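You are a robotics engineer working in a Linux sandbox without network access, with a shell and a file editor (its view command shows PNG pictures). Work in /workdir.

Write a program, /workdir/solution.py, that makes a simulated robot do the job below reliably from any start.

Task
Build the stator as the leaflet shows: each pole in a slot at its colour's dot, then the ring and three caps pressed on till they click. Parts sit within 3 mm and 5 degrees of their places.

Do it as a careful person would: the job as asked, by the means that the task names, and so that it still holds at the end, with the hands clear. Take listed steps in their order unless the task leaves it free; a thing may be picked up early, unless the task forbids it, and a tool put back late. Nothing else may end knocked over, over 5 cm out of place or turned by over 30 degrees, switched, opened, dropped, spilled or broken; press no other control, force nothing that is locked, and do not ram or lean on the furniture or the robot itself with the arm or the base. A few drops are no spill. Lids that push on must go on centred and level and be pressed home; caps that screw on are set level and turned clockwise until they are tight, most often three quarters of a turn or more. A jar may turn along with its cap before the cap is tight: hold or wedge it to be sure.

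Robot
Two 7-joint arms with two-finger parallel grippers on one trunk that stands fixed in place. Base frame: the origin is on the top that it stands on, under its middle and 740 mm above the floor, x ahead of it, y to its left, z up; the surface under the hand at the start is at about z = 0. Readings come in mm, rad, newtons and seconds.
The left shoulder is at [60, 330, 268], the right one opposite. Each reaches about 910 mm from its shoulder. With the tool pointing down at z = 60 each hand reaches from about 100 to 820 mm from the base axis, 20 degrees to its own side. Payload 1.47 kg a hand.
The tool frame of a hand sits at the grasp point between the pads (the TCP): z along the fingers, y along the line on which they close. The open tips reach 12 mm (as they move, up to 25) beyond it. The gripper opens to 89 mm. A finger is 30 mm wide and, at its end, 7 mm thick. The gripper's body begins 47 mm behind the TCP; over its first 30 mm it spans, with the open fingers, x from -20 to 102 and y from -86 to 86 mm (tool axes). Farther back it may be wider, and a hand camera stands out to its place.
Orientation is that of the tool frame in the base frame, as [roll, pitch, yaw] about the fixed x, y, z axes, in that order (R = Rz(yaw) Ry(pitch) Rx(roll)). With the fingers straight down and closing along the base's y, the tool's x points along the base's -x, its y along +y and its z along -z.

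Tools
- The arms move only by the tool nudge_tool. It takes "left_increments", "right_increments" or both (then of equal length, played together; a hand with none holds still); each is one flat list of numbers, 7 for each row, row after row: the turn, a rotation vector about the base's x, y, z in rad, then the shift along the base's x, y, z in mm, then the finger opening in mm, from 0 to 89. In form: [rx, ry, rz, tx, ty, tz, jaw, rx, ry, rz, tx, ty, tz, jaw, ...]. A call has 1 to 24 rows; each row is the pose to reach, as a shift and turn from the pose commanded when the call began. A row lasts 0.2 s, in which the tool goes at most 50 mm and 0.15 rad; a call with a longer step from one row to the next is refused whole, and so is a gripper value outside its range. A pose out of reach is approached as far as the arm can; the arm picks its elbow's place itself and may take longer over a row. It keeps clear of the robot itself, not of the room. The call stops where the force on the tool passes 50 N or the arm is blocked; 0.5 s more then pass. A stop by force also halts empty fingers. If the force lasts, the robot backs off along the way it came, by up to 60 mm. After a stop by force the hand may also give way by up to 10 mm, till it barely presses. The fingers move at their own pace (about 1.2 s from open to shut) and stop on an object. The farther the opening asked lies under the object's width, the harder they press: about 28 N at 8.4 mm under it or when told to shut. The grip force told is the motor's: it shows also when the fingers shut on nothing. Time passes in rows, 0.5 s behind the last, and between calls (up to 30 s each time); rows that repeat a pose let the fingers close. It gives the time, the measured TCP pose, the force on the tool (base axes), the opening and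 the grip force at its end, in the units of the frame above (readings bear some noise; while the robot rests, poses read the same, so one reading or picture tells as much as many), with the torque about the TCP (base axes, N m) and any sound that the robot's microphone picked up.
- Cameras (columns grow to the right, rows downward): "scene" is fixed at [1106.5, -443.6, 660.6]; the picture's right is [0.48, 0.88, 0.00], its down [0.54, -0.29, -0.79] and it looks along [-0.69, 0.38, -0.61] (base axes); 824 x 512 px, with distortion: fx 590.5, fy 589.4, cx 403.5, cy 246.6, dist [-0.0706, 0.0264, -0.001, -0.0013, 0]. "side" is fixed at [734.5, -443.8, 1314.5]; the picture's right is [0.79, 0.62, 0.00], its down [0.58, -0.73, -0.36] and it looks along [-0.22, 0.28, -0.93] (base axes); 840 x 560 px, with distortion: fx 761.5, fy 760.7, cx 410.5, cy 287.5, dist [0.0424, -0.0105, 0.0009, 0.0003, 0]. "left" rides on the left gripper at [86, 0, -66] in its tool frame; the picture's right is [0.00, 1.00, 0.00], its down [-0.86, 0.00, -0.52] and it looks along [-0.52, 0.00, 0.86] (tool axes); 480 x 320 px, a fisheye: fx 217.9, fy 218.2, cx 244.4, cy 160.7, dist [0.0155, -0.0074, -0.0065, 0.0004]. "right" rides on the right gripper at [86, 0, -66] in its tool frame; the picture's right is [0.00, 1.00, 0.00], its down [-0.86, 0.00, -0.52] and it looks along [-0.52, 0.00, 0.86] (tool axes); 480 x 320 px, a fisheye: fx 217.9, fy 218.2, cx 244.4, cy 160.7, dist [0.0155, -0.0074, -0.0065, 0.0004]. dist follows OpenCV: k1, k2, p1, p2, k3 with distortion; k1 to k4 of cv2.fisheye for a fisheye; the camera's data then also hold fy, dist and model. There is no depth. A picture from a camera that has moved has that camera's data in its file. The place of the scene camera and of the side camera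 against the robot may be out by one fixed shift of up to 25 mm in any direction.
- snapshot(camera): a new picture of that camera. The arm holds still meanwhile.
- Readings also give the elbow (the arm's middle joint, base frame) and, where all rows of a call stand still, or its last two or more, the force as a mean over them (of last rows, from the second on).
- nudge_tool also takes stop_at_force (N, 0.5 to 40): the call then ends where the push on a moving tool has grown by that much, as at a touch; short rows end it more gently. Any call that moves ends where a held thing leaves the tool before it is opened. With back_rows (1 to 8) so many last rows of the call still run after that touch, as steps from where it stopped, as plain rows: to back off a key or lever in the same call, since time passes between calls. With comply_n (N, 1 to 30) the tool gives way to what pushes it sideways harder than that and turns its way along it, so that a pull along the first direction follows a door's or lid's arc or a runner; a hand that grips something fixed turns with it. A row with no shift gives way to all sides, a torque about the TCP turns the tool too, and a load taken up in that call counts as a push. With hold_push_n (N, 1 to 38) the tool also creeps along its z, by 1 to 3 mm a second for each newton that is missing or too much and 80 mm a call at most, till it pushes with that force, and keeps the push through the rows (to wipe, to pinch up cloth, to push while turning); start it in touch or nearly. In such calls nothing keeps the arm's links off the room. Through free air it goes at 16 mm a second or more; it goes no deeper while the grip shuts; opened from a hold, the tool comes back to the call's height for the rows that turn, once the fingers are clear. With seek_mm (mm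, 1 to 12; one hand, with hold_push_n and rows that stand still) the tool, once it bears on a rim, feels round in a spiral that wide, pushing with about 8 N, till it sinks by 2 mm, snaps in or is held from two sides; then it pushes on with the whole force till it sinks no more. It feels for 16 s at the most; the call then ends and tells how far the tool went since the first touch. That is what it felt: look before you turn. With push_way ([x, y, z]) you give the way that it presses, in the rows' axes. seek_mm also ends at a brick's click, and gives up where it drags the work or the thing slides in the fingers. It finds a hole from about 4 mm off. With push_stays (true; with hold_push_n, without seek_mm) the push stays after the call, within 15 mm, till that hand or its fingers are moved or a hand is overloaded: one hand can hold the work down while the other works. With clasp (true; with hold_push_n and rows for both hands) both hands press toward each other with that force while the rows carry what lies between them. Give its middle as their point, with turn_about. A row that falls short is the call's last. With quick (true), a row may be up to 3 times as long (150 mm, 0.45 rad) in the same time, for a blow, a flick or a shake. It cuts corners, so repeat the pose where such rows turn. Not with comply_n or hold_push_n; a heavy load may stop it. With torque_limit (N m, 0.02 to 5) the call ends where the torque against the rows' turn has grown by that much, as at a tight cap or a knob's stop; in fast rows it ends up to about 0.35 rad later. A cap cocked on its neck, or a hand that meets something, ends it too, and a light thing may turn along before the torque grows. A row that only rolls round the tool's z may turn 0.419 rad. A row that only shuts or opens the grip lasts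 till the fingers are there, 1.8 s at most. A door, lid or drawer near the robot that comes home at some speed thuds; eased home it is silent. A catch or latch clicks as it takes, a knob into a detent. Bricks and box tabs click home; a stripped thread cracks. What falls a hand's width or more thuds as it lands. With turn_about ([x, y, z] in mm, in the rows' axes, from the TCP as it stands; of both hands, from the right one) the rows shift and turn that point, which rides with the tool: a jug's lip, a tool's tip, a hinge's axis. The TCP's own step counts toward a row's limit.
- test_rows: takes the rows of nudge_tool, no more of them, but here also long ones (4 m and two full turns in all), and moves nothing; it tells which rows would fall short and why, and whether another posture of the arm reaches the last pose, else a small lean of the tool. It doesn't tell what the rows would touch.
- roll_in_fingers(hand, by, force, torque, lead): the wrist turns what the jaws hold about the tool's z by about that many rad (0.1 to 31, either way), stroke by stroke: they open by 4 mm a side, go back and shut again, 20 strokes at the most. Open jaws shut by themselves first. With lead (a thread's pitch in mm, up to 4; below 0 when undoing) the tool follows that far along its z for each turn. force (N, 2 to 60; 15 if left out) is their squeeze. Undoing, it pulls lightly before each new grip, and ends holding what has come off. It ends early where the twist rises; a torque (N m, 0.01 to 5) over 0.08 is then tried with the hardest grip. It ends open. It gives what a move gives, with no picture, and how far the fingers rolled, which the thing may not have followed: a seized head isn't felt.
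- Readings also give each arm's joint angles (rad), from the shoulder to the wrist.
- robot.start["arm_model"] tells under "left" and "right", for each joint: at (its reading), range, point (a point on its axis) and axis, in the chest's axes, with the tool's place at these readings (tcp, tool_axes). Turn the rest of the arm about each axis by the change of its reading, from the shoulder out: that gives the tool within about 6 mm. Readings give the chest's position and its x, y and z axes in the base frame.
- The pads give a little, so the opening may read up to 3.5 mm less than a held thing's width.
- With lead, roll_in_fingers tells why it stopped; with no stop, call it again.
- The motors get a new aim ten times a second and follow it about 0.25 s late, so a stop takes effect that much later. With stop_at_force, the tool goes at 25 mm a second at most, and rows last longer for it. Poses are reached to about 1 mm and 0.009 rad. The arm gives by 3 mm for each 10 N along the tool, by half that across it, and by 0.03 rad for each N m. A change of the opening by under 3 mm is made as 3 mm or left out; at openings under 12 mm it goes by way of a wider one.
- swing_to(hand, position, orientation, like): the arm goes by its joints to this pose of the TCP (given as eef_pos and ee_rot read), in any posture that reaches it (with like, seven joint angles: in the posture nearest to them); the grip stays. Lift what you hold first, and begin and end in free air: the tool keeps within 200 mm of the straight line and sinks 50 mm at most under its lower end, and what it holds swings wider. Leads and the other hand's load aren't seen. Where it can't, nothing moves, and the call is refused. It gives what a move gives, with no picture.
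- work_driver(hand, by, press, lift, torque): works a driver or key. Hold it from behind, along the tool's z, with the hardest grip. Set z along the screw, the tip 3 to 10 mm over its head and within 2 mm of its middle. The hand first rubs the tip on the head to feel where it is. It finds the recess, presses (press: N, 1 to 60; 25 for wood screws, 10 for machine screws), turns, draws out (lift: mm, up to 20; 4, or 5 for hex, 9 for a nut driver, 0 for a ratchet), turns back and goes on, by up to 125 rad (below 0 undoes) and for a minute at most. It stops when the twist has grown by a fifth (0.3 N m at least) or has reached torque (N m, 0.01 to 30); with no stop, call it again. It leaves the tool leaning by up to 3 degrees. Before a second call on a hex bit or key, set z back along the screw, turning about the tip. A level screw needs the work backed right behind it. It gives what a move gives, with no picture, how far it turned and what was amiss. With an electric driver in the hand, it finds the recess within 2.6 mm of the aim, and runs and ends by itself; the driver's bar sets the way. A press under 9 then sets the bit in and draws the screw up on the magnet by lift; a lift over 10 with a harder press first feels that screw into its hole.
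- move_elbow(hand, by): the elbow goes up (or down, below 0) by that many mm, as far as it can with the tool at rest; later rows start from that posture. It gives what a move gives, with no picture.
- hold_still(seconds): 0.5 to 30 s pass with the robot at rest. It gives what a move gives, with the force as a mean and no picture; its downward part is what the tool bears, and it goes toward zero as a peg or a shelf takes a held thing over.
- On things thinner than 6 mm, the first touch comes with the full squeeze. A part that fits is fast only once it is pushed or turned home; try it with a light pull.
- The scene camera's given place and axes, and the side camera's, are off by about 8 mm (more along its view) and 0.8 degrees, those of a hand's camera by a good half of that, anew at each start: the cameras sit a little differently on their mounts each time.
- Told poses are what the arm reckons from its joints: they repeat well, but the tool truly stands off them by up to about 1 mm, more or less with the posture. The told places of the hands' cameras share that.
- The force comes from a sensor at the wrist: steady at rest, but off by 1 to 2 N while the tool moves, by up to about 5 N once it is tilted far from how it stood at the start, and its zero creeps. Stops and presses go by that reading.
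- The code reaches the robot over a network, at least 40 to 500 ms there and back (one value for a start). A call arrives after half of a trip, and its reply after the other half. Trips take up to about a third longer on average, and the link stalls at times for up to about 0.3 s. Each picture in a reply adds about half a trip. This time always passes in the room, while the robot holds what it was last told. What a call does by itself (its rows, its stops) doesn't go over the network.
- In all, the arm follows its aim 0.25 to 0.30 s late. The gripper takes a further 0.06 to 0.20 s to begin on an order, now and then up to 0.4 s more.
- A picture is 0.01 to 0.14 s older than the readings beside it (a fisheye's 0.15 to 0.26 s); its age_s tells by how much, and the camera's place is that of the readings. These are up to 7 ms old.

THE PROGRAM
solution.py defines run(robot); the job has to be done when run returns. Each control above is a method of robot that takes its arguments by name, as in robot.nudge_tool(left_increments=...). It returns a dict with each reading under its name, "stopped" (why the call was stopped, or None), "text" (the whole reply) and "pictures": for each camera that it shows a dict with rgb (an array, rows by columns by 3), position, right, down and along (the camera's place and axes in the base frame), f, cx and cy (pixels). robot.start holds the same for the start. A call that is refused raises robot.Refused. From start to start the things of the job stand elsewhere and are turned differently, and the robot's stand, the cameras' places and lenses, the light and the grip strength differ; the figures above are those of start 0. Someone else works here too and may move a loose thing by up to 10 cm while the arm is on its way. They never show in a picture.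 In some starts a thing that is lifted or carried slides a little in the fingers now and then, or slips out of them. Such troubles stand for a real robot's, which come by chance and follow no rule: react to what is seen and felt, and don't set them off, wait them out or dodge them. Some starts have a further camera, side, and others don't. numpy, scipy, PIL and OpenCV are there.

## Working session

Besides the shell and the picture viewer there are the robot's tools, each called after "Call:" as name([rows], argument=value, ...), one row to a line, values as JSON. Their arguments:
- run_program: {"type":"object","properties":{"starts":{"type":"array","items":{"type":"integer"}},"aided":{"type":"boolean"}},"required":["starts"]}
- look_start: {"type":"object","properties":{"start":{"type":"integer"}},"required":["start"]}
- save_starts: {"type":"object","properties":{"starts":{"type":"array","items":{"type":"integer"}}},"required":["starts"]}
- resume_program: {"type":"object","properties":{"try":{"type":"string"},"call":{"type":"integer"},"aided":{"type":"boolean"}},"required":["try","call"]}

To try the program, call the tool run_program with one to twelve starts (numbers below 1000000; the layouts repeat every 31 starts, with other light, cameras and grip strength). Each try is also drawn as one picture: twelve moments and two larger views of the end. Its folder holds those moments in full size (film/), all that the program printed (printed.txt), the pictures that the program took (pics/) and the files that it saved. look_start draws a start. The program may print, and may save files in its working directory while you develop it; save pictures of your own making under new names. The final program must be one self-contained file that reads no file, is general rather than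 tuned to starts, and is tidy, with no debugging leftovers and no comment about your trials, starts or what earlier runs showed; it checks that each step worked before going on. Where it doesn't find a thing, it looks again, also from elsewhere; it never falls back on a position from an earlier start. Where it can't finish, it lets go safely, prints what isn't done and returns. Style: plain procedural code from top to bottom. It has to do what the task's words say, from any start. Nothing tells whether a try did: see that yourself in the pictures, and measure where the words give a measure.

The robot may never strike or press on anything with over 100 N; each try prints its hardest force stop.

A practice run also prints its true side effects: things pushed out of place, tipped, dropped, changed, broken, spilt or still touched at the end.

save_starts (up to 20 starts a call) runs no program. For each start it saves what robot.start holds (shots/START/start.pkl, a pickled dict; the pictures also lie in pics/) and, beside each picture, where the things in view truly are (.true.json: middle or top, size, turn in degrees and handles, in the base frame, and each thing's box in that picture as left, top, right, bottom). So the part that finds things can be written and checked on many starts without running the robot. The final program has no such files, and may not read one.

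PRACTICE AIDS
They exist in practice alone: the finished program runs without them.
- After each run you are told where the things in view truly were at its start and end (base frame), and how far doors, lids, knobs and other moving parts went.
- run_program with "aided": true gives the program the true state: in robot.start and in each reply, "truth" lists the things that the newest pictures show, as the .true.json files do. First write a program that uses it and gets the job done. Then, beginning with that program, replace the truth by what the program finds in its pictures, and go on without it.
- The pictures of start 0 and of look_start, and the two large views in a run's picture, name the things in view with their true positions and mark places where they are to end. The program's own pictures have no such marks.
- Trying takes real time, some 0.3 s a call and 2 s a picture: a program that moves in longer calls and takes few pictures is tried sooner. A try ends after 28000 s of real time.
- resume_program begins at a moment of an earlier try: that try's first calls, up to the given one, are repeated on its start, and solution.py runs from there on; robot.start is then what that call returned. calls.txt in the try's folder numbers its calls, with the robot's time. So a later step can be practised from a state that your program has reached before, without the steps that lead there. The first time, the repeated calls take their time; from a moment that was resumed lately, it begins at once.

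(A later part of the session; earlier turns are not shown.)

```bash
cd /workdir; cat src/60_vision.py src/70_carrier.py
```

```text
# ---------------------------------------------------------------- seeing

def lens_mask(cam):
    """Pixels inside the lens's picture circle."""
    lit = cv2.findNonZero(cv2.morphologyEx(np.uint8(cam.rgb.max(2) > 12), cv2.MORPH_OPEN, disc(1)))
    return cv2.erode(cv2.fillConvexPoly(np.zeros(cam.rgb.shape[:2], np.uint8), cv2.convexHull(lit), 1), disc(2)) > 0


def covered_by(cam, bodies):
    """Pixels that small convex bodies, given by their corners, cover."""
    mask = np.zeros(cam.rgb.shape[:2], np.uint8)
    for corners in bodies:
        pixels = project(cam, corners)
        if (pixels[:, 0] > -1000).any():
            cv2.fillConvexPoly(mask, cv2.convexHull(np.int32(np.round(pixels[pixels[:, 0] > -1000]))), 1)
    return mask > 0


def silhouettes(cam, things):
    """Pixels that upright cylinders (x, y, radius, top, bottom) cover."""
    return covered_by(cam, [np.vstack([np.c_[circle(radius, 16, x, y), np.full(16, z)] for z in ends])
                            for x, y, radius, *ends in things])


def finger_mask(cam, p, R, opening):
    """Pixels that the fingers of a tool at p, R cover."""
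    half, tip = opening / 2, tip_reach(opening)
    blocks = ((16, 0, 9, 42, -1), (16, 2, 15, 50, 10), (13, 3, 26, 75, 36), (13, 10, 60, 95, 60))
    return covered_by(cam, [p + np.array([(a, side * (half + b), tip - c) for a in (-x, x) for b in (inner, outer)
                                          for c in (back, front)]) @ R.T
                            for x, inner, outer, back, front in blocks for side in (-1, 1)])


def foot_mask(cam):
    """Pixels that the feet of the mast and of the arms cover."""
    feet = [(x, y, radius, *ends) for x, y, _ in SHOULDER.values() for radius, *ends in ((66, 10, 0), (46, 60, 10))]
    return silhouettes(cam, feet + [(0, 0, 53, 36, 0)])


def take_picture(name):
    """A new picture; `valid` marks the pixels that show the room."""
    if not S.settled:
        rest()
    cam = camera_of(listen(S.robot.snapshot(camera=name))["pictures"][name])
    cam.valid = lens_mask(cam)
    if name in HANDS:
        cam = remounted(cam, S.mount[name])
        cam.valid &= ~finger_mask(cam, *tool_pose(name), width(name)) & ~foot_mask(cam)
    return cam


def colour_masks(rgb):
    """Pixels that look like each of the three colours of the poles and dots."""
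    r, g, b = np.moveaxis(np.log(np.maximum(rgb, 0) + np.float32(8)), -1, 0)
    return {"red": (r - g > 0.38) & (r - b > 0.3) & (g - b < 0.5 * (r - g)),
            "yellow": (g - b > 0.42) & (r - g > -0.1) & (r - g < 0.2 + 0.3 * (g - b)),
            "blue": (b - r > 0.33) & (b - g > 0.15)}


def axes_towards(cam, point):
    along = (point - cam.origin) / norm(point - cam.origin)
    right = np.cross(cam.axes[1], along)
    return np.array([right / norm(right), np.cross(along, right / norm(right)), along])


def close_up(cam, point, radius):
    """An undistorted cut-out of the picture round the point, as a camera of its own."""
    distance, axes = norm(point - cam.origin), axes_towards(cam, point)
    focal = max(cam.focal[0], 24 * distance / radius)
    half = int(focal * radius / distance) + 2
    u, v = np.meshgrid(*[np.arange(-half, half + 1) / focal] * 2)
    points = cam.origin + np.stack([u, v, np.ones_like(u)], -1) @ axes
    layers = look_up(cam, np.float32(np.dstack([cam.rgb, cam.valid])), points)
    return SimpleNamespace(origin=cam.origin, axes=axes, focal=focal, half=half, pixel=distance / focal,
                           rgb=cv2.GaussianBlur(layers[..., :3], (0, 0), 0.5), valid=layers[..., 3] > 0.99)


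def draw(view, shape, p, R, zoom=1):
    """An image of face numbers, 0 where the part is not, enlarged by `zoom`."""
    eye = (view.origin - p) @ R
    seen = (shape.corners - eye) @ R.T @ view.axes.T
    pixels = np.int32(16 * ((seen[:, :2] / seen[:, 2:] * view.focal + view.half + 0.5) * zoom - 0.5))
    facing = ((eye - shape.corners[shape.cuts[:-1]]) * shape.normals).sum(1) > 0
    nearness = -abs(np.clip(eye[shape.stack_axis], *shape.spans.T) - eye[shape.stack_axis])
    image = np.zeros(((2 * view.half + 1) * zoom,) * 2, np.uint8)
    for k in np.argsort(nearness, kind="stable"):
        if facing[k]:
            cv2.fillConvexPoly(image, pixels[shape.cuts[k]:shape.cuts[k + 1]], int(k) + 1, shift=4)
    return image


def fill_in(image, known):
    """The image where it is known, smoothly carried on over the rest."""
    weight = np.float32(known)[..., None]
    total = sum(share * cv2.GaussianBlur(np.dstack([image * weight, weight]), (0, 0), sigma)
                for sigma, share in ((1.5, 1), (4, 1e-2), (15, 1e-4)))
    return total[..., :3] / (total[..., 3:] + 1e-12)


def refine_pose(view, kind, shape, p, R, freedom, unknown=None, rounds=6):
    """Moves the part till its drawing, each face in a colour of its own, fits the picture.

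    The rows of `freedom` are the shifts and turns (six numbers) by which the pose may be off.
    `unknown` marks the pixels that need not be background; without it, these are the part's own.
    """
    zoom, size = 3, view.rgb.shape[1::-1]
    x, count = np.zeros(len(freedom)), len(shape.materials)
    steps = 0.5 * view.pixel / (norm(freedom[:, :3]) + 0.7 * shape.radius * norm(freedom[:, 3:]))
    colours = np.zeros((count, 3), np.float32)

    def pose(x):
        return p + x @ freedom[:, :3], rot(x @ freedom[:, 3:]) @ R

    def paint(faces):
        fine = np.take(np.c_[colours, np.float32(np.arange(count) > 0)], faces, 0)
        coarse = cv2.resize(fine, size, interpolation=cv2.INTER_AREA)
        return cv2.GaussianBlur(coarse[..., :3] + (1 - coarse[..., 3:]) * behind, (0, 0), 0.85)

    for turn in range(rounds + 1):
        faces = draw(view, shape, *pose(x), zoom)
        part = faces[1::zoom, 1::zoom] > 0
        if turn == 0 or unknown is None:
            behind = fill_in(view.rgb, view.valid & ~(cv2.dilate(np.uint8(part), disc(2)) > 0 if unknown is None else unknown))
        areas = np.bincount(faces.ravel(), minlength=count)
        for again in range(2):
            left = view.rgb - paint(faces) if turn or again else view.rgb
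            left = cv2.resize(left, faces.shape[::-1], interpolation=cv2.INTER_NEAREST).reshape(-1, 3)
            colours[1:] += (np.array([np.bincount(faces.ravel(), c, count) for c in left.T]) / np.maximum(areas, 1)).T[1:]
        miss = (view.rgb - paint(faces)) * view.valid[..., None]
        scale = 10 + 0.2 * view.rgb.mean()
        weight = 1 / (1 + (norm(miss) / scale) ** 2)
        if turn < rounds:
            slopes = np.array([paint(draw(view, shape, *pose(x + d), zoom)) - paint(draw(view, shape, *pose(x - d), zoom))
                               for d in np.diag(steps)]) * view.valid[..., None] / (2 * steps[:, None, None, None])
            weighted = (slopes * weight[..., None]).reshape(len(x), -1) / (2 * scale) ** 2
            change = np.linalg.solve(weighted @ slopes.reshape(len(x), -1).T + np.eye(len(x)), weighted @ miss.ravel() - x)
            x += np.clip(1.5 * change, -3 * steps, 3 * steps)

    # Small marks tell apart the poses that look alike: a pole's pins, the ring's arrow, a cap's bore.
    marks = [np.clip(norm(np.log((abs(colours[k]) + 10) / (abs(colours[ground]) + 10))) / 0.25 - 1, -1, 1)
             for k, ground in shape.marks if areas[k] > 2 * zoom ** 2]
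    counted = (part if unknown is None else part | unknown) & view.valid
    materials = shape.materials[faces[1::zoom, 1::zoom]]
    scores = np.take_along_axis(material_scores(view, kind), materials[..., None], 2)
    main = (materials == shape.materials[1]) & view.valid
    p, R = pose(x)
    return SimpleNamespace(kind=kind, p=p, R=R, marked=np.mean(marks) if marks else 0.0,
                           misfit=(1 - weight)[counted].sum() * (view.pixel / shape.radius) ** 2 / 2,
                           likeness=scores[part].sum() / max(part.sum(), 1), coloured=scores[main].sum() / max(main.sum(), 1))


def material_scores(view, kind):
    """For each material, how strongly each pixel speaks for it against the mat."""
    mat, masks = mat_mask(view.rgb), colour_masks(view.rgb)
    light = view.rgb.mean(2) / (np.median(view.rgb[mat].mean(1)) if mat.any() else 70)
    own = masks.get(kind, np.zeros_like(mat))
    pale = (light > 1.0) & ~(masks["red"] | masks["yellow"] | masks["blue"])
    scores = {"plastic": np.select([own, mat], [1.5, -1.5], 0.0), "steel": np.select([own, mat], [-0.7, -0.3], 1.0),
              "coil": np.select([own, mat], [-0.3, -0.7], 1.0), "black": np.select([mat, light < 1], [-1.0, 1.0], 0.2),
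              "brass": np.select([masks["yellow"], mat], [3.0, -1.0], 0.5),
              "white": np.select([mat, pale], [-0.7, 3.0 if kind == "ring" else 1.5], 0.3),
              "hole": np.select([mat, pale], [0.0, 0.0], 1.0)}
    return np.float32(np.dstack([scores[name] for name in MATERIALS]) * view.valid[..., None])


def turn_between(kind, a, b):
    """The angle between two sets of axes of a part; a cap's turn about its own axis does not count."""
    return np.arccos(np.clip(a[:, 2] @ b[:, 2], -1, 1)) if kind == "cap" else norm(rotvec(a @ b.T))


def doubt(fit):
    return fit.misfit - 0.1 * fit.marked - 0.2 * fit.likeness - 0.02 * fit.R[2, 2]


ON_THE_LEVEL = np.array([(8, 0, 0, 0, 0, 0), (0, 8, 0, 0, 0, 0), (0, 0, 0, 0, 0, 0.3)])


def match_part(cam, kind, spot, like=None, level=0.0, slack=18.0):
    """Tries the part near the spot in all the ways it can rest, or in those close to the axes `like`; gives the best fit."""
    shape = SHAPES[kind]
    view = close_up(cam, at_height(spot, level + 0.6 * shape.radius), shape.radius + slack)
    scores, margin = material_scores(view, kind), int(slack / view.pixel)
    guesses = []
    for rest, down in enumerate(shape.rests):
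        for yaw in np.radians(np.arange(0, 1 if shape is CAP and down[2] else 360, 10)):
            p, R = resting(shape, down, spot, yaw, level)
            if like is not None and turn_between(kind, R, like) > 0.3:
                continue
            materials = shape.materials[draw(view, shape, p, R, 3)[1::3, 1::3]][margin:-margin, margin:-margin]
            fit = sum(cv2.matchTemplate(scores[..., m], np.float32(materials == m), cv2.TM_CCORR)
                      for m in set(shape.materials[1:]))
            _, best, _, (u, v) = cv2.minMaxLoc(fit)
            ray = p - view.origin + view.pixel * ((u - margin) * view.axes[0] + (v - margin) * view.axes[1])
            guesses.append((best, rest, yaw, view.origin + ray * (p[2] - view.origin[2]) / ray[2], R))
    guesses.sort(key=lambda guess: -guess[0])
    chosen = []
    for guess in guesses:
        if guess[0] > 0.8 * guesses[0][0] and all(guess[1] != c[1] or abs(wrap(guess[2] - c[2])) > 0.45 for c in chosen):
            chosen.append(guess)
    if not chosen:
        return None
    view = close_up(cam, chosen[0][3], shape.radius + 5)
    covered = np.any([draw(view, shape, p, R) for *_, p, R in chosen[:7]], 0)
    unknown = cv2.dilate(np.uint8((cv2.dilate(np.uint8(covered), disc(2)) > 0) & ~mat_mask(view.rgb)), disc(1)) > 0
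    fits = [refine_pose(view, kind, shape, p, R, ON_THE_LEVEL, unknown) for *_, p, R in chosen[:7]]
    best = min(fits, key=doubt)
    if like is None and shape is POLE:  # end for end, a pole looks much the same
        best = min(best, refine_pose(view, kind, shape, best.p, best.R * (1, -1, -1), ON_THE_LEVEL, unknown), key=doubt)
    return best if best.likeness > 0.35 and best.coloured > 0.5 and best.misfit < 0.75 else None


def off_carrier(p):
    return norm((p - S.centre)[:2]) > PLATE[0] + 6


def spot_parts(cam):
    """Kinds and rough places of the patches on the mat that have the colour and the size of a part."""
    rgb = cv2.GaussianBlur(np.float32(cam.rgb), (0, 0), 0.6)
    mat, masks = mat_mask(cam.rgb), colour_masks(rgb)
    light = rgb.mean(2) / fill_in(rgb, mat).mean(2).clip(10)
    tinted = masks["red"] | masks["yellow"] | masks["blue"]
    masks.update(yellow=masks["yellow"] & (light > 0.85), ring=~mat & (light < 0.9), cap=~mat & ~tinted & (light > 1.15))
    ground = np.float32(np.dstack([mat & cam.valid, cam.valid]))
    spots = []
    for kind, mask in masks.items():
        height, smallest, largest = {"cap": (11, 7, 23), "ring": (12, 36, 72)}.get(kind, (24, 11, 52))
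        mask = cv2.morphologyEx(np.uint8(mask & cam.valid), cv2.MORPH_CLOSE, disc(1 if kind == "cap" else 2))
        _, labels, stats, middles = cv2.connectedComponentsWithStats(mask)
        for label in 1 + np.flatnonzero(stats[1:, 4] > 6):
            p = on_level(cam, middles[label], height)
            distance = norm(p - cam.origin)
            size, length = np.array([np.sqrt(stats[label, 4]), stats[label, 2:4].max()]) * distance / cam.focal[0]
            if not smallest < size < largest or length > 1.7 * largest or cam.origin[2] < 0.25 * distance:
                continue
            if on_grid(S.to_mat, p) > 40 or on_grid(S.to_bins, p) < 20 or not off_carrier(p) or near_robot(p) or on_leaflet(cam, p):
                continue
            axes = axes_towards(cam, p)
            on_mat, seen = look_up(cam, ground, p + circle(SHAPES[kind].radius + 10, 24)[None] @ axes[:2]).sum((0, 1))
            crowded = any(norm(np.cross(spot.p - p, axes[2])) < 30 for spot in spots)
            if on_mat > (0.75 if kind == "cap" else 0.45) * seen and (kind in COLOURS or not crowded):
                spots.append(SimpleNamespace(kind=kind, p=p, distance=distance))
    return spots
# ---------------------------------------------------------------- the carrier

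def carrier_candidates(cams):
    """Places that look like the carrier's round plate on the mat, the likeliest first."""
    radius = np.hypot(*np.mgrid[-20:21, -20:21]) * CELL
    total = np.zeros(GRID.shape[:2])
    for cam in cams:
        mat = mat_mask(cam.rgb)
        mat, other = np.moveaxis(look_up(cam, np.float32(np.dstack([mat, cam.valid & ~mat])), GRID + PLATE_TOP * UP), -1, 0)
        score = sum(cv2.filter2D(layer, -1, np.float32(area / area.sum()))
                    for layer, area in ((other, radius < 68), (mat, abs(radius - 90) < 9)))
        total += np.maximum(score - 1.5, 0)
    total[near_robot(GRID, 130)] = 0
    places = []
    while total.max() > 0 and len(places) < 4:
        places.append(GRID.reshape(-1, 3)[np.argmax(total)])
        total[norm(GRID - places[-1]) < 100] = 0
    return places


def find_dots(cam, near, reach=190.0):
    """Middles and colours of the whole dots that show on the level of the carrier's plate."""
    step = 0.5 if reach < 150 else 0.8
    offsets = np.arange(-reach, reach, step)
    level = np.stack(np.meshgrid(near[0] + offsets, near[1] + offsets, [PLATE_TOP], indexing="ij"), -1)[:, :, 0]
    image = look_up(cam, cv2.GaussianBlur(np.float32(cam.rgb), (0, 0), 0.6), level)
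    dots, half = [], int(7.5 / step)
    for colour, mask in colour_masks(image).items():
        _, _, stats, middles = cv2.connectedComponentsWithStats(cv2.morphologyEx(np.uint8(mask), cv2.MORPH_OPEN, disc(2)))
        for (column, row), size in zip(np.int32(np.round(middles[1:])), stats[1:, 4] * step ** 2):
            window = np.s_[max(row - half, 0):row + half + 1, max(column - half, 0):column + half + 1]
            if not 30 < size < 110 or image[window].shape[:2] != (2 * half + 1,) * 2:
                continue
            patch, points = image[window], level[window]
            off = norm(points - level[row, column])
            # How much of each pixel is dot: its tint, measured against the grey round the dot.
            grey, inner = np.median(patch[abs(off - 6.2) < 0.5], 0), np.median(patch[off < 2.5], 0)
            tint = inner - grey * (inner @ grey) / (grey @ grey + 1e-6)
            share = np.clip(patch @ tint / (tint @ tint + 1e-6) * 2 - 0.5, 0, 1) * (off < 7)
            middle = np.tensordot(share, points, 2) / (share.sum() + 1e-6)
            spread = np.linalg.eigvalsh(np.cov(points[..., :2].reshape(-1, 2).T, aweights=share.ravel() + 1e-9))
            pixel = norm(middle - cam.origin) ** 2 / (cam.origin[2] - PLATE_TOP) / cam.focal[0]
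            if abs(2 * np.sqrt(spread) - DOT_RADIUS).max() < 0.3 + 0.25 * pixel and np.ptp(2 * np.sqrt(spread)) < 0.15 + 0.25 * pixel:
                dots.append((middle, colour))
    return dots


def slot_angles(yaw):
    return yaw + np.arange(9) * 2 * np.pi / 9


def dots_on_circle(dots):
    """The carrier's middle and a turn that explain the most dots, with the (slot, dot) pairs explained."""
    middles = np.array([middle for middle, _ in dots])
    best = (None, None, [])
    for a in middles:
        for b in middles:
            chord = norm(b - a)
            if 30 < chord < 125:
                centre = (a + b) / 2 + np.cross(UP, b - a) / chord * np.sqrt(DOT_CIRCLE ** 2 - chord ** 2 / 4)
                misses = norm(middles[:, None] - centre - DOT_CIRCLE * heading(slot_angles(azimuth(a - centre))))
                pairs = [(np.argmin(miss), dot) for miss, dot in zip(misses, dots) if miss.min() < 5]
                if len(pairs) > len(best[2]):
                    best = (centre, azimuth(a - centre), pairs)
    return best


def sight_carrier(cam, reach):
    """The slots whose dots show in the picture and the dots' pixels; notes the carrier's rough pose."""
    dots = find_dots(cam, S.centre, reach)
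    centre, yaw, pairs = dots_on_circle(dots) if len(dots) > 1 else (None, None, [])
    if len(pairs) < 3:
        # Two dots will do where they lie as expected.
        centre, yaw = at_height(S.centre, PLATE_TOP), S.yaw
        pairs = [(slot, dot) for slot, angle in enumerate(slot_angles(yaw)) for dot in dots
                 if norm(centre + DOT_CIRCLE * heading(angle) - dot[0]) < 4]
        if len(pairs) < 2 or not S.calibrated:
            return None
    slots = np.array([slot for slot, _ in pairs])
    colours = np.array([COLOURS.index(colour) for _, (_, colour) in pairs])
    # The numbering that goes with the colours seen so far and turns the carrier least.
    unlike = S.dot_colours < S.dot_colours.max(1, keepdims=True)
    first = np.argmin([unlike[(slots - k) % 9, colours].sum() + abs(wrap(angle - S.yaw)) / 10
                       for k, angle in enumerate(slot_angles(yaw))])
    S.centre, S.yaw, slots = at_height(centre, 0), wrap(slot_angles(yaw)[first]), (slots - first) % 9
    S.dot_colours[slots, colours] += 1
    return slots, project(cam, np.array([middle for _, (middle, _) in pairs]))


def dot_misses(cam, sighting, pose):
    slots, pixels = sighting
    return (project(cam, at_height(pose, PLATE_TOP) + DOT_CIRCLE * heading(slot_angles(pose[2])[slots])) - pixels).ravel() / 0.3


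def locate_carrier(cam):
    """Measures the carrier's place and turn from its dots; tells whether they showed."""
    sighting = sight_carrier(cam, 100) or sight_carrier(cam, 220)
    if sighting:
        pose = least_squares(lambda x: dot_misses(cam, sighting, x), [*S.centre[:2], S.yaw], loss="soft_l1").x
        S.centre, S.yaw = at_height(pose, 0), pose[2]
    return bool(sighting)


def viewpoint(hands, spot, height, sides):
    """A hand and a posture for looking down at the spot, from one of the sides if any are given."""
    options = []
    for hand in hands:
        for yaw in sides or np.radians(np.arange(0, 360, 40)) + S.random.random():
            for offset in (50, 20, 100) if sides else (0, 60, 130, 220):
                q, cost = station(hand, at_height(spot + offset * heading(yaw), height), pointing_down(yaw), 89)
                options.append((cost + offset / 12 + 2 * S.random.random() + 5 * (hand not in S.calibrated), hand, q))
                if np.isfinite(cost):
                    break
    cost, hand, q = min(options, key=lambda option: option[0])
    if not np.isfinite(cost):
        raise Setback("no hand gets a view of the place")
    return hand, q


def look_at(spot, hands=HANDS, height=HOVER, sides=()):
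    hand, q = viewpoint(hands, spot, height, sides)
    if S.jaw[hand] < 60:
        set_jaw(hand, 70)
    travel(hand, q)
    return take_picture(hand)


def calibrate(hand):
    """Finds how the hand's camera sits on its mount, from the dots as seen while the hand rolls and shifts."""
    cams = [look_at(S.centre, [hand], 190)]
    home, (p, R) = joints(hand), S.aim[hand]
    for shift in ((45, 0, 0), (-25, 40, -45), (-25, -40, 0)):
        q = postures(hand, p + shift, R)
        if len(q) and norm(q - home).min() < 0.6 and clearance(hand, q[np.argmin(norm(q - home))], 89) > 0:
            move(hand, p + shift)
            cams.append(take_picture(hand))
    move(hand, p)
    for q7 in np.sign(home[6]) * np.array([2.4, 0.8, -0.8, -2.4]):
        q = np.r_[joints(hand)[:6], q7]
        if clearance(hand, steps_between(joints(hand), q), 89).min() > 0:
            swing(hand, q)
            cams.append(take_picture(hand))
    views = [(cam, sighting) for cam in cams for sighting in [sight_carrier(cam, 140)] if sighting]
    if len(views) < 4:
        raise Setback("the carrier's dots do not show")

    def misses(x):
        return np.concatenate([dot_misses(remounted(cam, x[:6]), sighting, x[6:]) for cam, sighting in views]
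                              + [x[:6] / (5, 5, 5, 0.01, 0.01, 0.01)])

    result = least_squares(misses, np.r_[np.zeros(6), S.centre[:2], S.yaw], loss="soft_l1")
    if np.percentile(abs(result.fun), 80) > 2:
        raise Setback("the views of the carrier do not agree")
    S.mount[hand], S.centre, S.yaw = result.x[:6], at_height(result.x[6:], 0), result.x[8]
    return [remounted(cam, result.x[:6]) for cam, _ in views]


def key_scores(cam):
    """For each slot, how much the side of the shaft that faces it looks like the brass key."""
    brass = np.float32(colour_masks(cv2.GaussianBlur(np.float32(cam.rgb), (0, 0), 0.6))["yellow"])
    points = np.array([(r, side, z) for r in (9.5, 11) for side in (-1.5, 0, 1.5) for z in (52, 57, 62)])
    return look_up(cam, brass, S.centre + points @ np.swapaxes(rot_z(slot_angles(S.yaw)), 1, 2)).mean(1)
```

```bash
cd /workdir; cat src/80_handling.py src/85_strays.py
```

```text
# ---------------------------------------------------------------- finding the loose parts

def note_parts(cam):
    """Adds what the picture shows to the list of loose parts, and gives what it shows."""
    spots = spot_parts(cam)
    for spot in spots:
        known = min((other for other in S.loose if other.kind == spot.kind),
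                    key=lambda other: norm(other.p - spot.p), default=None)
        if known is None or norm(known.p - spot.p) > 18 + 0.035 * max(spot.distance, known.distance):
            known = SimpleNamespace(**vars(spot), trust=0.0)
            S.loose.append(known)
        known.trust += min(1, 300 / spot.distance)
        if spot.distance < known.distance + 50:
            known.p, known.distance = spot.p, spot.distance
    return spots


def forget(kind, p, reach=30.0):
    S.loose = [spot for spot in S.loose if spot.kind != kind or norm((spot.p - p)[:2]) > reach]


def expect(kind, p):
    """Makes this place the first one to look at for such a part."""
    forget(kind, p)
    S.loose.append(SimpleNamespace(kind=kind, p=at_height(p, 15), distance=400.0, trust=100.0))


def search_table(kind):
    """Looks over the mat with the fixed cameras, then from one place after another, till such a part shows."""
    for name in S.fixed_cameras:
        note_parts(take_picture(name))
    places = [p for p in GRID[30::36, 18::36].reshape(-1, 3) if on_grid(S.mat_depth, p) > 20 and 150 < norm(p) < 900]
    for p in sorted(places, key=lambda p: norm(p - S.centre) + 150 * S.random.random()):
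        if any(spot.kind == kind for spot in S.loose):
            return
        try:
            note_parts(look_at(p, height=230))
        except Setback as setback:
            print(f"No look from there: {setback}.")


def cylinder(kind, p):
    """An upright cylinder (x, y, radius, height) round an upright part with its middle at p."""
    return (*p[:2], GIRTH.get(kind, 19), p[2] + HALF_HEIGHT.get(kind, 18))


def obstacles(spots=(), part=None):
    """The stator and the loose parts other than this one."""
    return ([(*S.centre[:2], radius, height) for radius, height in (PLATE, HUB, SHAFT)]
            + [cylinder(kind, seat(kind, index)[0]) for kind, index in S.fitted]
            + [cylinder(spot.kind, at_height(spot.p, HALF_HEIGHT.get(spot.kind, 18))) for spot in spots
               if spot.distance < 400 and norm((spot.p - part.p)[:2]) > (40 if spot.kind == part.kind != "cap" else 12)])


def lies(part):
    return abs(part.R[2, 2]) < 0.7


def sight_part(kind, place, sides=()):
    """Looks at the place from close by and measures the nearest part of this kind; None if none shows."""
    forget(kind, place, 1.0)
    cam = look_at(place, sides=sides)
    spots = note_parts(cam)
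    near = [spot.p for spot in spots if spot.kind == kind and norm(spot.p - place) < 130]
    for p in sorted(near, key=lambda p: norm(p - place)) or [place]:
        part = match_part(cam, kind, p) if off_carrier(p) else None
        if part and off_carrier(part.p) and not on_leaflet(cam, part.p):
            expect(kind, part.p)
            part.things = obstacles(spots, part)
            return part
        forget(kind, p)
    return None


def find_part(kind):
    """A measured part of this kind on the mat, or None."""
    for _ in range(12):
        if all(spot.kind != kind for spot in S.loose):
            search_table(kind)
        hint = max((spot for spot in S.loose if spot.kind == kind), key=lambda spot: spot.trust, default=None)
        if hint is None:
            break
        part = sight_part(kind, hint.p)
        if part and lies(part):  # which end is which shows only from one of them
            axis = azimuth(part.R[:, 2])
            return sight_part(kind, part.p, (axis, axis + np.pi)) or part
        if part and part.misfit > 0.4:
            return min(part, sight_part(kind, part.p) or part, key=doubt)
        if part:
            return part
    return None


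# ---------------------------------------------------------------- gripping

def tool_for(hold, p, R):
    """The tool's pose when the part that it holds in this way has the pose p, R."""
    axes = R @ hold.R.T
    return p - axes @ hold.p, axes


def plan_grip(hand, part, R, middle, opening):
    """A grip with tool axes R that has the part's middle at this point of the tool frame."""
    hold = SimpleNamespace(kind=part.kind, p=np.array(middle, float), R=R.T @ part.R)
    q, cost = station(hand, *tool_for(hold, part.p, part.R), opening, part.things)
    return SimpleNamespace(hand=hand, hold=hold, opening=opening, q=q, cost=cost)


def seat(kind, index):
    """Middle and direction of a fitted part."""
    if kind in COLOURS:
        angle = slot_angles(S.yaw)[index]
        return S.centre + POLE_CIRCLE * heading(angle) + POLE_SEAT * UP, angle
    angle = slot_angles(S.yaw)[S.key]
    if kind == "ring":
        return S.centre + RING_SEAT * UP, angle
    angle += STUD_ANGLES[index]
    return S.centre + STUD_CIRCLE * heading(angle) + CAP_SEAT * UP, angle


def plan_fitting(part, places, known=None):
    """The easiest way to take an upright part straight to one of the places, or None."""
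    kind, known, best = part.kind, {} if known is None else known, None
    if kind in COLOURS:  # by the top of the bobbin's two flanges
        ways = [(side * np.pi / 2, (0, -1.15 * side, 37.5), 44, [side * np.pi / 2]) for side in (-1, 1)]
    elif kind == "ring":  # the finger tips must later pass beside its studs
        ways = [(turn, (0, 0, 17.3), 80, [turn]) for turn in np.radians(np.arange(0, 360, 60))]
    else:  # the fingers must pass between the other caps
        ways = [(turn, (0, 0, 21), 36, [0, np.pi]) for turn in np.radians(np.arange(0, 360, 45))]
    for hand in S.calibrated:
        for turn, middle, opening, fitting_turns in ways:
            grip = plan_grip(hand, part, pointing_down(azimuth(part.R[:, 0]) + turn), middle, opening)
            for index in places if grip.cost < EASY else []:
                for fitting_turn in fitting_turns:
                    if (hand, index, fitting_turn) not in known:
                        p, angle = seat(kind, index)
                        known[hand, index, fitting_turn] = station(hand, p + middle[2] * UP, pointing_down(angle + fitting_turn),
                                                                   opening, start=grip.q)[1]
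                    cost = grip.cost + known[hand, index, fitting_turn]
                    if cost < (best.cost if best else 2 * EASY):
                        best = SimpleNamespace(**{**vars(grip), "cost": cost}, index=index, turn=fitting_turn)
    return best


def shut_on_part(hand):
    opening = S.jaw[hand]
    set_jaw(hand, 0)
    if width(hand) < 8:
        set_jaw(hand, opening)
        raise Setback("the fingers shut on nothing")


def pick_up(grip, part):
    """Goes down to the part, measuring it again on the way, and lifts it."""
    hand, hold = grip.hand, grip.hold
    set_jaw(hand, max(grip.opening, 60))
    travel(hand, grip.q)
    S.jaw[hand] = grip.opening
    for going_down, over in ((move, 45), (move_exactly, part.p[2] + tip_reach(grip.opening) - hold.p[2] + 8)):
        seen = match_part(take_picture(hand), part.kind, part.p, like=part.R)
        if seen is None or norm(seen.p - part.p) > 12:
            raise Setback("the part is no longer where it was")
        part = seen
        p, R = tool_for(hold, part.p, part.R)
        going_down(hand, p + over * UP, R)
    aim = S.aim[hand][0] - (tool_pose(hand)[0][2] - p[2]) * UP
    if move(hand, aim, step=4, stop_at_force=5) and tool_pose(hand)[0][2] > p[2] + 2.5:
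        raise Setback("the fingers met something on the way down")
    p, R = tool_pose(hand)
    shut_on_part(hand)
    # The pads centre the part between them; along them it stays where it was.
    middle = (part.p - p) @ R
    S.held[hand] = SimpleNamespace(kind=part.kind, p=np.array([middle[0], hold.p[1], middle[2]]), R=hold.R, width=width(hand))
    forget(part.kind, part.p)
    rise_to(hand, HOVER)


def free_places(things):
    """Open spots on the mat within easy reach, in no particular order."""
    points = GRID[::4, ::4].reshape(-1, 3)
    taken = np.array([thing[:2] for thing in things] + [spot.p[:2] for spot in S.loose])
    good = ((on_grid(S.mat_depth, points) > 45) & (norm(points[:, None, :2] - taken).min(1) > 75) & ~near_robot(points, 180)
            & (norm(points - S.centre) > 150) & (norm(points - S.centre) < 420) & (points[:, 0] > 150))
    return S.random.permutation(points[good])


def plan_setting_down(hand, hold, tilt, places, things, start=None):
    """A pose in which the hand can leave the part on the mat, best one from which it can then be fitted."""
    shape, known, best = SHAPES[hold.kind], {}, SimpleNamespace(cost=np.inf)
    for count, spot in enumerate(free_places(things)[:250]):
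        R = pointing_down(S.random.uniform(-np.pi, np.pi), tilt)
        axes = R @ hold.R
        p = at_height(spot, -(shape.corners @ axes[2]).min()) - R @ hold.p
        q, cost = station(hand, p, R, 70, things, start)
        if cost < best.cost:
            if axes[2, 2] > 0.8:
                left = SimpleNamespace(kind=hold.kind, things=things)
                left.p, left.R = resting(shape, -UP, spot, azimuth(axes[:, 0] + np.cross(axes[:, 1], UP)))
                after = plan_fitting(left, places, known)
                cost += after.cost if after else 3 * EASY + norm(spot - S.centre) / 30
            else:
                cost += norm(spot - (430, 0, 0)) / 30
            if cost < best.cost:
                best = SimpleNamespace(cost=cost, q=q, p=p, R=R, spot=spot)
        if count > 30 and best.cost < EASY * (1 + count / 100):
            break
    return best


def set_down(hand, target):
    """Lowers the held part till it touches the mat, and lets go."""
    hold = S.held[hand]
    if not np.isfinite(target.cost):
        raise Setback("there is no free place for the part")
    travel(hand, target.q)
    move(hand, target.p + 14 * UP, target.R, stop_at_force=8)
    move(hand, target.p - 3 * UP, step=2, stop_at_force=2.5)
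    S.held[hand] = None
    expect(hold.kind, target.spot)
    set_jaw(hand, hold.width + 24)
    rise_to(hand, HOVER)


def clear_hands(places):
    """Leaves both hands empty and above the table; what one still holds goes back on the mat."""
    for hand in HANDS:
        if not S.settled:
            rest()
        hold, (p, R) = S.held[hand], tool_pose(hand)
        if hold and (width(hand) < hold.width - 6 or S.jaw[hand] > 0):
            S.held[hand] = None
            expect(hold.kind, p + R @ hold.p)
            S.stator_looks = 3 * int(norm((p - S.centre)[:2]) < 200)
        rise_to(hand, HOVER)
        if S.held[hand]:
            set_down(hand, plan_setting_down(hand, hold, np.arcsin(R[2, 0]), places, obstacles()))


def deepest_hold(part, R, tilts, opening):
    """Where in the tool frame the part's middle lies deepest between the pads with the fingers touching nothing."""
    shape, axes = SHAPES[part.kind], R.T @ part.R
    along, depth = np.reshape(np.meshgrid(np.arange(-12, 12.1), np.arange(-8, 12.1, 0.5)), (2, -1))
    middles = np.stack([along, 0 * along, tip_reach(0.85 * np.ptp(shape.corners @ axes[1])) - depth], 1)
    score = np.minimum(15 - abs(along), depth) + 0.3 * shape.radius - 3 - 0.02 * abs(along)
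    for tilt, spare in zip(tilts, (1.2, 0.0)):
        height = -(shape.corners @ (pointing_down(0, tilt) @ axes)[2]).min()
        score[15 * abs(np.sin(tilt)) + along * np.sin(tilt) + depth * np.cos(tilt) > height - spare] = 0
    balls = np.array(finger_balls(opening))
    score[(distance_to(part.things, part.p + (balls[:, :3] - middles[:, None]) @ R.T) < balls[:, 3] + 1).any(1)] = 0
    return middles[np.argmax(score)], score.max()


def plan_moving(part, ways, places):
    """The best grip among the ways (the tool's yaw, its tilts at the start and the end) and where to set the part down."""
    grips, best = [], None
    for yaw, tilts in ways:
        R = pointing_down(yaw, tilts[0])
        across = np.ptp(SHAPES[part.kind].corners @ part.R.T @ R[:, 1])
        askew = abs(np.sin(2 * (yaw - ways[0][0]))) * (part.kind in COLOURS or lies(part))
        for play in (24, 10):
            middle, depth = deepest_hold(part, R, tilts, min(across + play, 89))
            for hand in HANDS if depth > 1.5 else []:
                grip = plan_grip(hand, part, R, middle, min(across + play, 89))
                grip.tilt = tilts[1]
                grip.cost += (3 * tilts[0] ** 2 + 10 / depth + 30 / play + 4 * (hand not in S.calibrated) + 6 * askew
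                              + 3 * (part.kind in COLOURS) * abs(grip.hold.R[1, 1]))
                grips.append(grip)
            if depth > 10 and min(grip.cost for grip in grips[-2:]) < EASY:
                break
    for grip in sorted(grips, key=lambda grip: grip.cost)[:4]:
        if grip.cost < 3 * EASY and (best is None or grip.cost + 1.5 * EASY < best[0]):
            target = plan_setting_down(grip.hand, grip.hold, grip.tilt, places, part.things, grip.q)
            if grip.cost + target.cost < (best[0] if best else np.inf):
                best = (grip.cost + target.cost, grip, target)
    return best and best[1:]


def rearrange(part, places):
    """Moves a part that cannot be fitted from where it is to a better place, if it can with a quarter turn towards upright."""
    yaws = azimuth(part.R[:, 2 if lies(part) else 0]) + np.arange(12) * np.pi / 6
    plan = None
    if part.R[2, 2] < 0.7:
        # The end on the camera's side rises as the tilt grows.
        rising, sinking = (yaws[:1], yaws[6:7]) if lies(part) else [yaws[::3 if part.kind in COLOURS else 1]] * 2
        turns = [(-0.26, 0.96), (-0.14, 1.04)]
        plan = plan_moving(part, [(yaw, tilts) for yaw in rising for tilts in turns]
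                           + [(yaw, tilts[::-1]) for yaw in sinking for tilts in turns], places)
    plan = plan or plan_moving(part, [(yaw, (tilt, tilt)) for yaw in yaws for tilt in (0, 0.35, 0.6, 0.87, -0.3)], places)
    if plan is None:
        forget(part.kind, part.p)
        raise Setback("no hand can take the part where it lies")
    pick_up(plan[0], part)
    set_down(plan[0].hand, plan[1])
# ---------------------------------------------------------------- parts that have fallen on the stator

def signs_of(cam, kind):
    """How much each pixel speaks for a part of this kind that does not belong to the stator."""
    rgb, mat = cv2.GaussianBlur(np.float32(cam.rgb), (0, 0), 0.6), mat_mask(cam.rgb)
    masks, light = colour_masks(rgb), rgb.mean(2) / np.median(rgb[mat].mean(1))
    plain = ~(mat | masks["red"] | masks["yellow"] | masks["blue"]) & cam.valid
    fitted = [(*cylinder(kind, seat(kind, index)[0]), seat(kind, index)[0][2] - HALF_HEIGHT.get(kind, 18))
              for other, index in S.fitted if other == kind]
    shaft, poles = (*S.centre[:2], SHAFT[0] + 2, SHAFT[1], HUB[1]), POLE_SEAT + 17
    tops = silhouettes(cam, [(*S.centre[:2], POLE_CIRCLE + 12, poles)])
    if kind == "ring":
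        return (plain & (light < 0.75)) * np.where(silhouettes(cam, [(*S.centre[:2], *HUB, poles)]), 0.5, 1.0)
    if kind == "cap":
        weight = np.where(silhouettes(cam, [(*S.centre[:2], *PLATE)]) & ~tops, 0.1, 1.0)
        return (plain & (light > 1.3) & ~silhouettes(cam, fitted + [shaft])) * weight
    dots = [(*(S.centre + DOT_CIRCLE * heading(angle))[:2], DOT_RADIUS + 2.5, PLATE_TOP) for angle in slot_angles(S.yaw)]
    return masks[kind] & cam.valid & ~silhouettes(cam, fitted + dots + [shaft] * (kind == "yellow"))


def find_stray(cams, kind):
    """The point over the carrier where the views agree best on such a part, and how strongly."""
    across = np.arange(-90, 91, 2.5)
    points = S.centre + np.stack(np.meshgrid(across, across, np.arange(15, 90, 4), indexing="ij"), -1).reshape(len(across) ** 2, -1, 3)
    votes = np.mean([np.sqrt(look_up(cam, cv2.GaussianBlur(np.float32(signs_of(cam, kind)), (0, 0), 0.4 * SHAPES[kind].radius), points))
                     for cam in cams], 0) * (norm((points - S.centre)[..., :2]) < 90)
    return points.reshape(-1, 3)[np.argmax(votes)], votes.max()


def plan_pinch(kind, p):
    """A grip from above, as deep as the stator lets the fingers go and shut, on a part at p that lies any way."""
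    narrowest, openings = {"cap": (10, (36, 28)), "ring": (48, (89, 78))}.get(kind, (20, (64, 54, 44)))
    things, options = np.array(obstacles()), []
    for yaw in np.radians(np.arange(0, 360, 15)):
        for opening in openings:
            for along in (0, -6, 6, -12, 12):
                R, middle = pointing_down(yaw), p + along * heading(yaw)
                swept = np.array([(x, side * y, 0) for x in np.linspace(-16, 16, 9) for side in (-1, 1)
                                  for y in np.arange(narrowest / 2, opening / 2 + 10, 3)]) @ R.T + middle
                under = (norm(swept[:, None, :2] - things[:, :2]) < things[:, 2]).any(0)
                tips = max(things[under, 3].max(initial=0) + 2, p[2] - 16)
                cost = max(tips - p[2] + 10, 0) + abs(along) / 3 + (openings[0] - opening) / 3 + 3 * S.random.random()
                options.append((cost, at_height(middle, tips + 25), R, opening))
    grips = []
    for cost, p, R, opening in sorted(options, key=lambda option: option[0])[:40]:
        for hand in S.calibrated:
            q, reach = station(hand, p, R, opening)
            grips.append(SimpleNamespace(cost=cost + reach / 2, hand=hand, q=q, p=p, R=R, opening=opening))
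    return min(grips, key=lambda grip: grip.cost)


def clear_stator(kind, places, sure):
    """Looks at the stator from all sides and puts such a part on the mat if one lies on it; `sure` if it is nowhere else."""
    cams = []
    for yaw in np.radians(np.arange(0, 360, 90)) + S.random.random():
        try:
            cams.append(look_at(S.centre, S.calibrated, sides=(yaw,)))
        except Setback as setback:
            print(f"No look from that side: {setback}.")
            continue
        locate_carrier(cams[-1])
        note_parts(cams[-1])
    if len(cams) < 2:
        raise Setback("the stator cannot be seen")
    p, votes = find_stray(cams, kind)
    if votes < (0.15 if sure else 0.75 if kind == "ring" else 0.3):
        return
    grip = plan_pinch(kind, p)
    hand = grip.hand
    if not np.isfinite(grip.cost):
        raise Setback("no hand reaches the part on the stator")
    set_jaw(hand, grip.opening)
    travel(hand, grip.q)
    move_exactly(hand, at_height(grip.p, 125), grip.R)
    if move(hand, grip.p, step=4, stop_at_force=4):
        move(hand, S.aim[hand][0] + 1.5 * UP)
    shut_on_part(hand)
    if move(hand, S.aim[hand][0] + 40 * UP, step=3, stop_at_force=5):
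        set_jaw(hand, grip.opening)
        raise Setback("the part on the stator does not come free")
    S.held[hand] = SimpleNamespace(kind=kind, p=np.array([0, 0, 24 - HALF_HEIGHT.get(kind, 18)]), R=pointing_down(0), width=width(hand))
    clear_hands(places)
```

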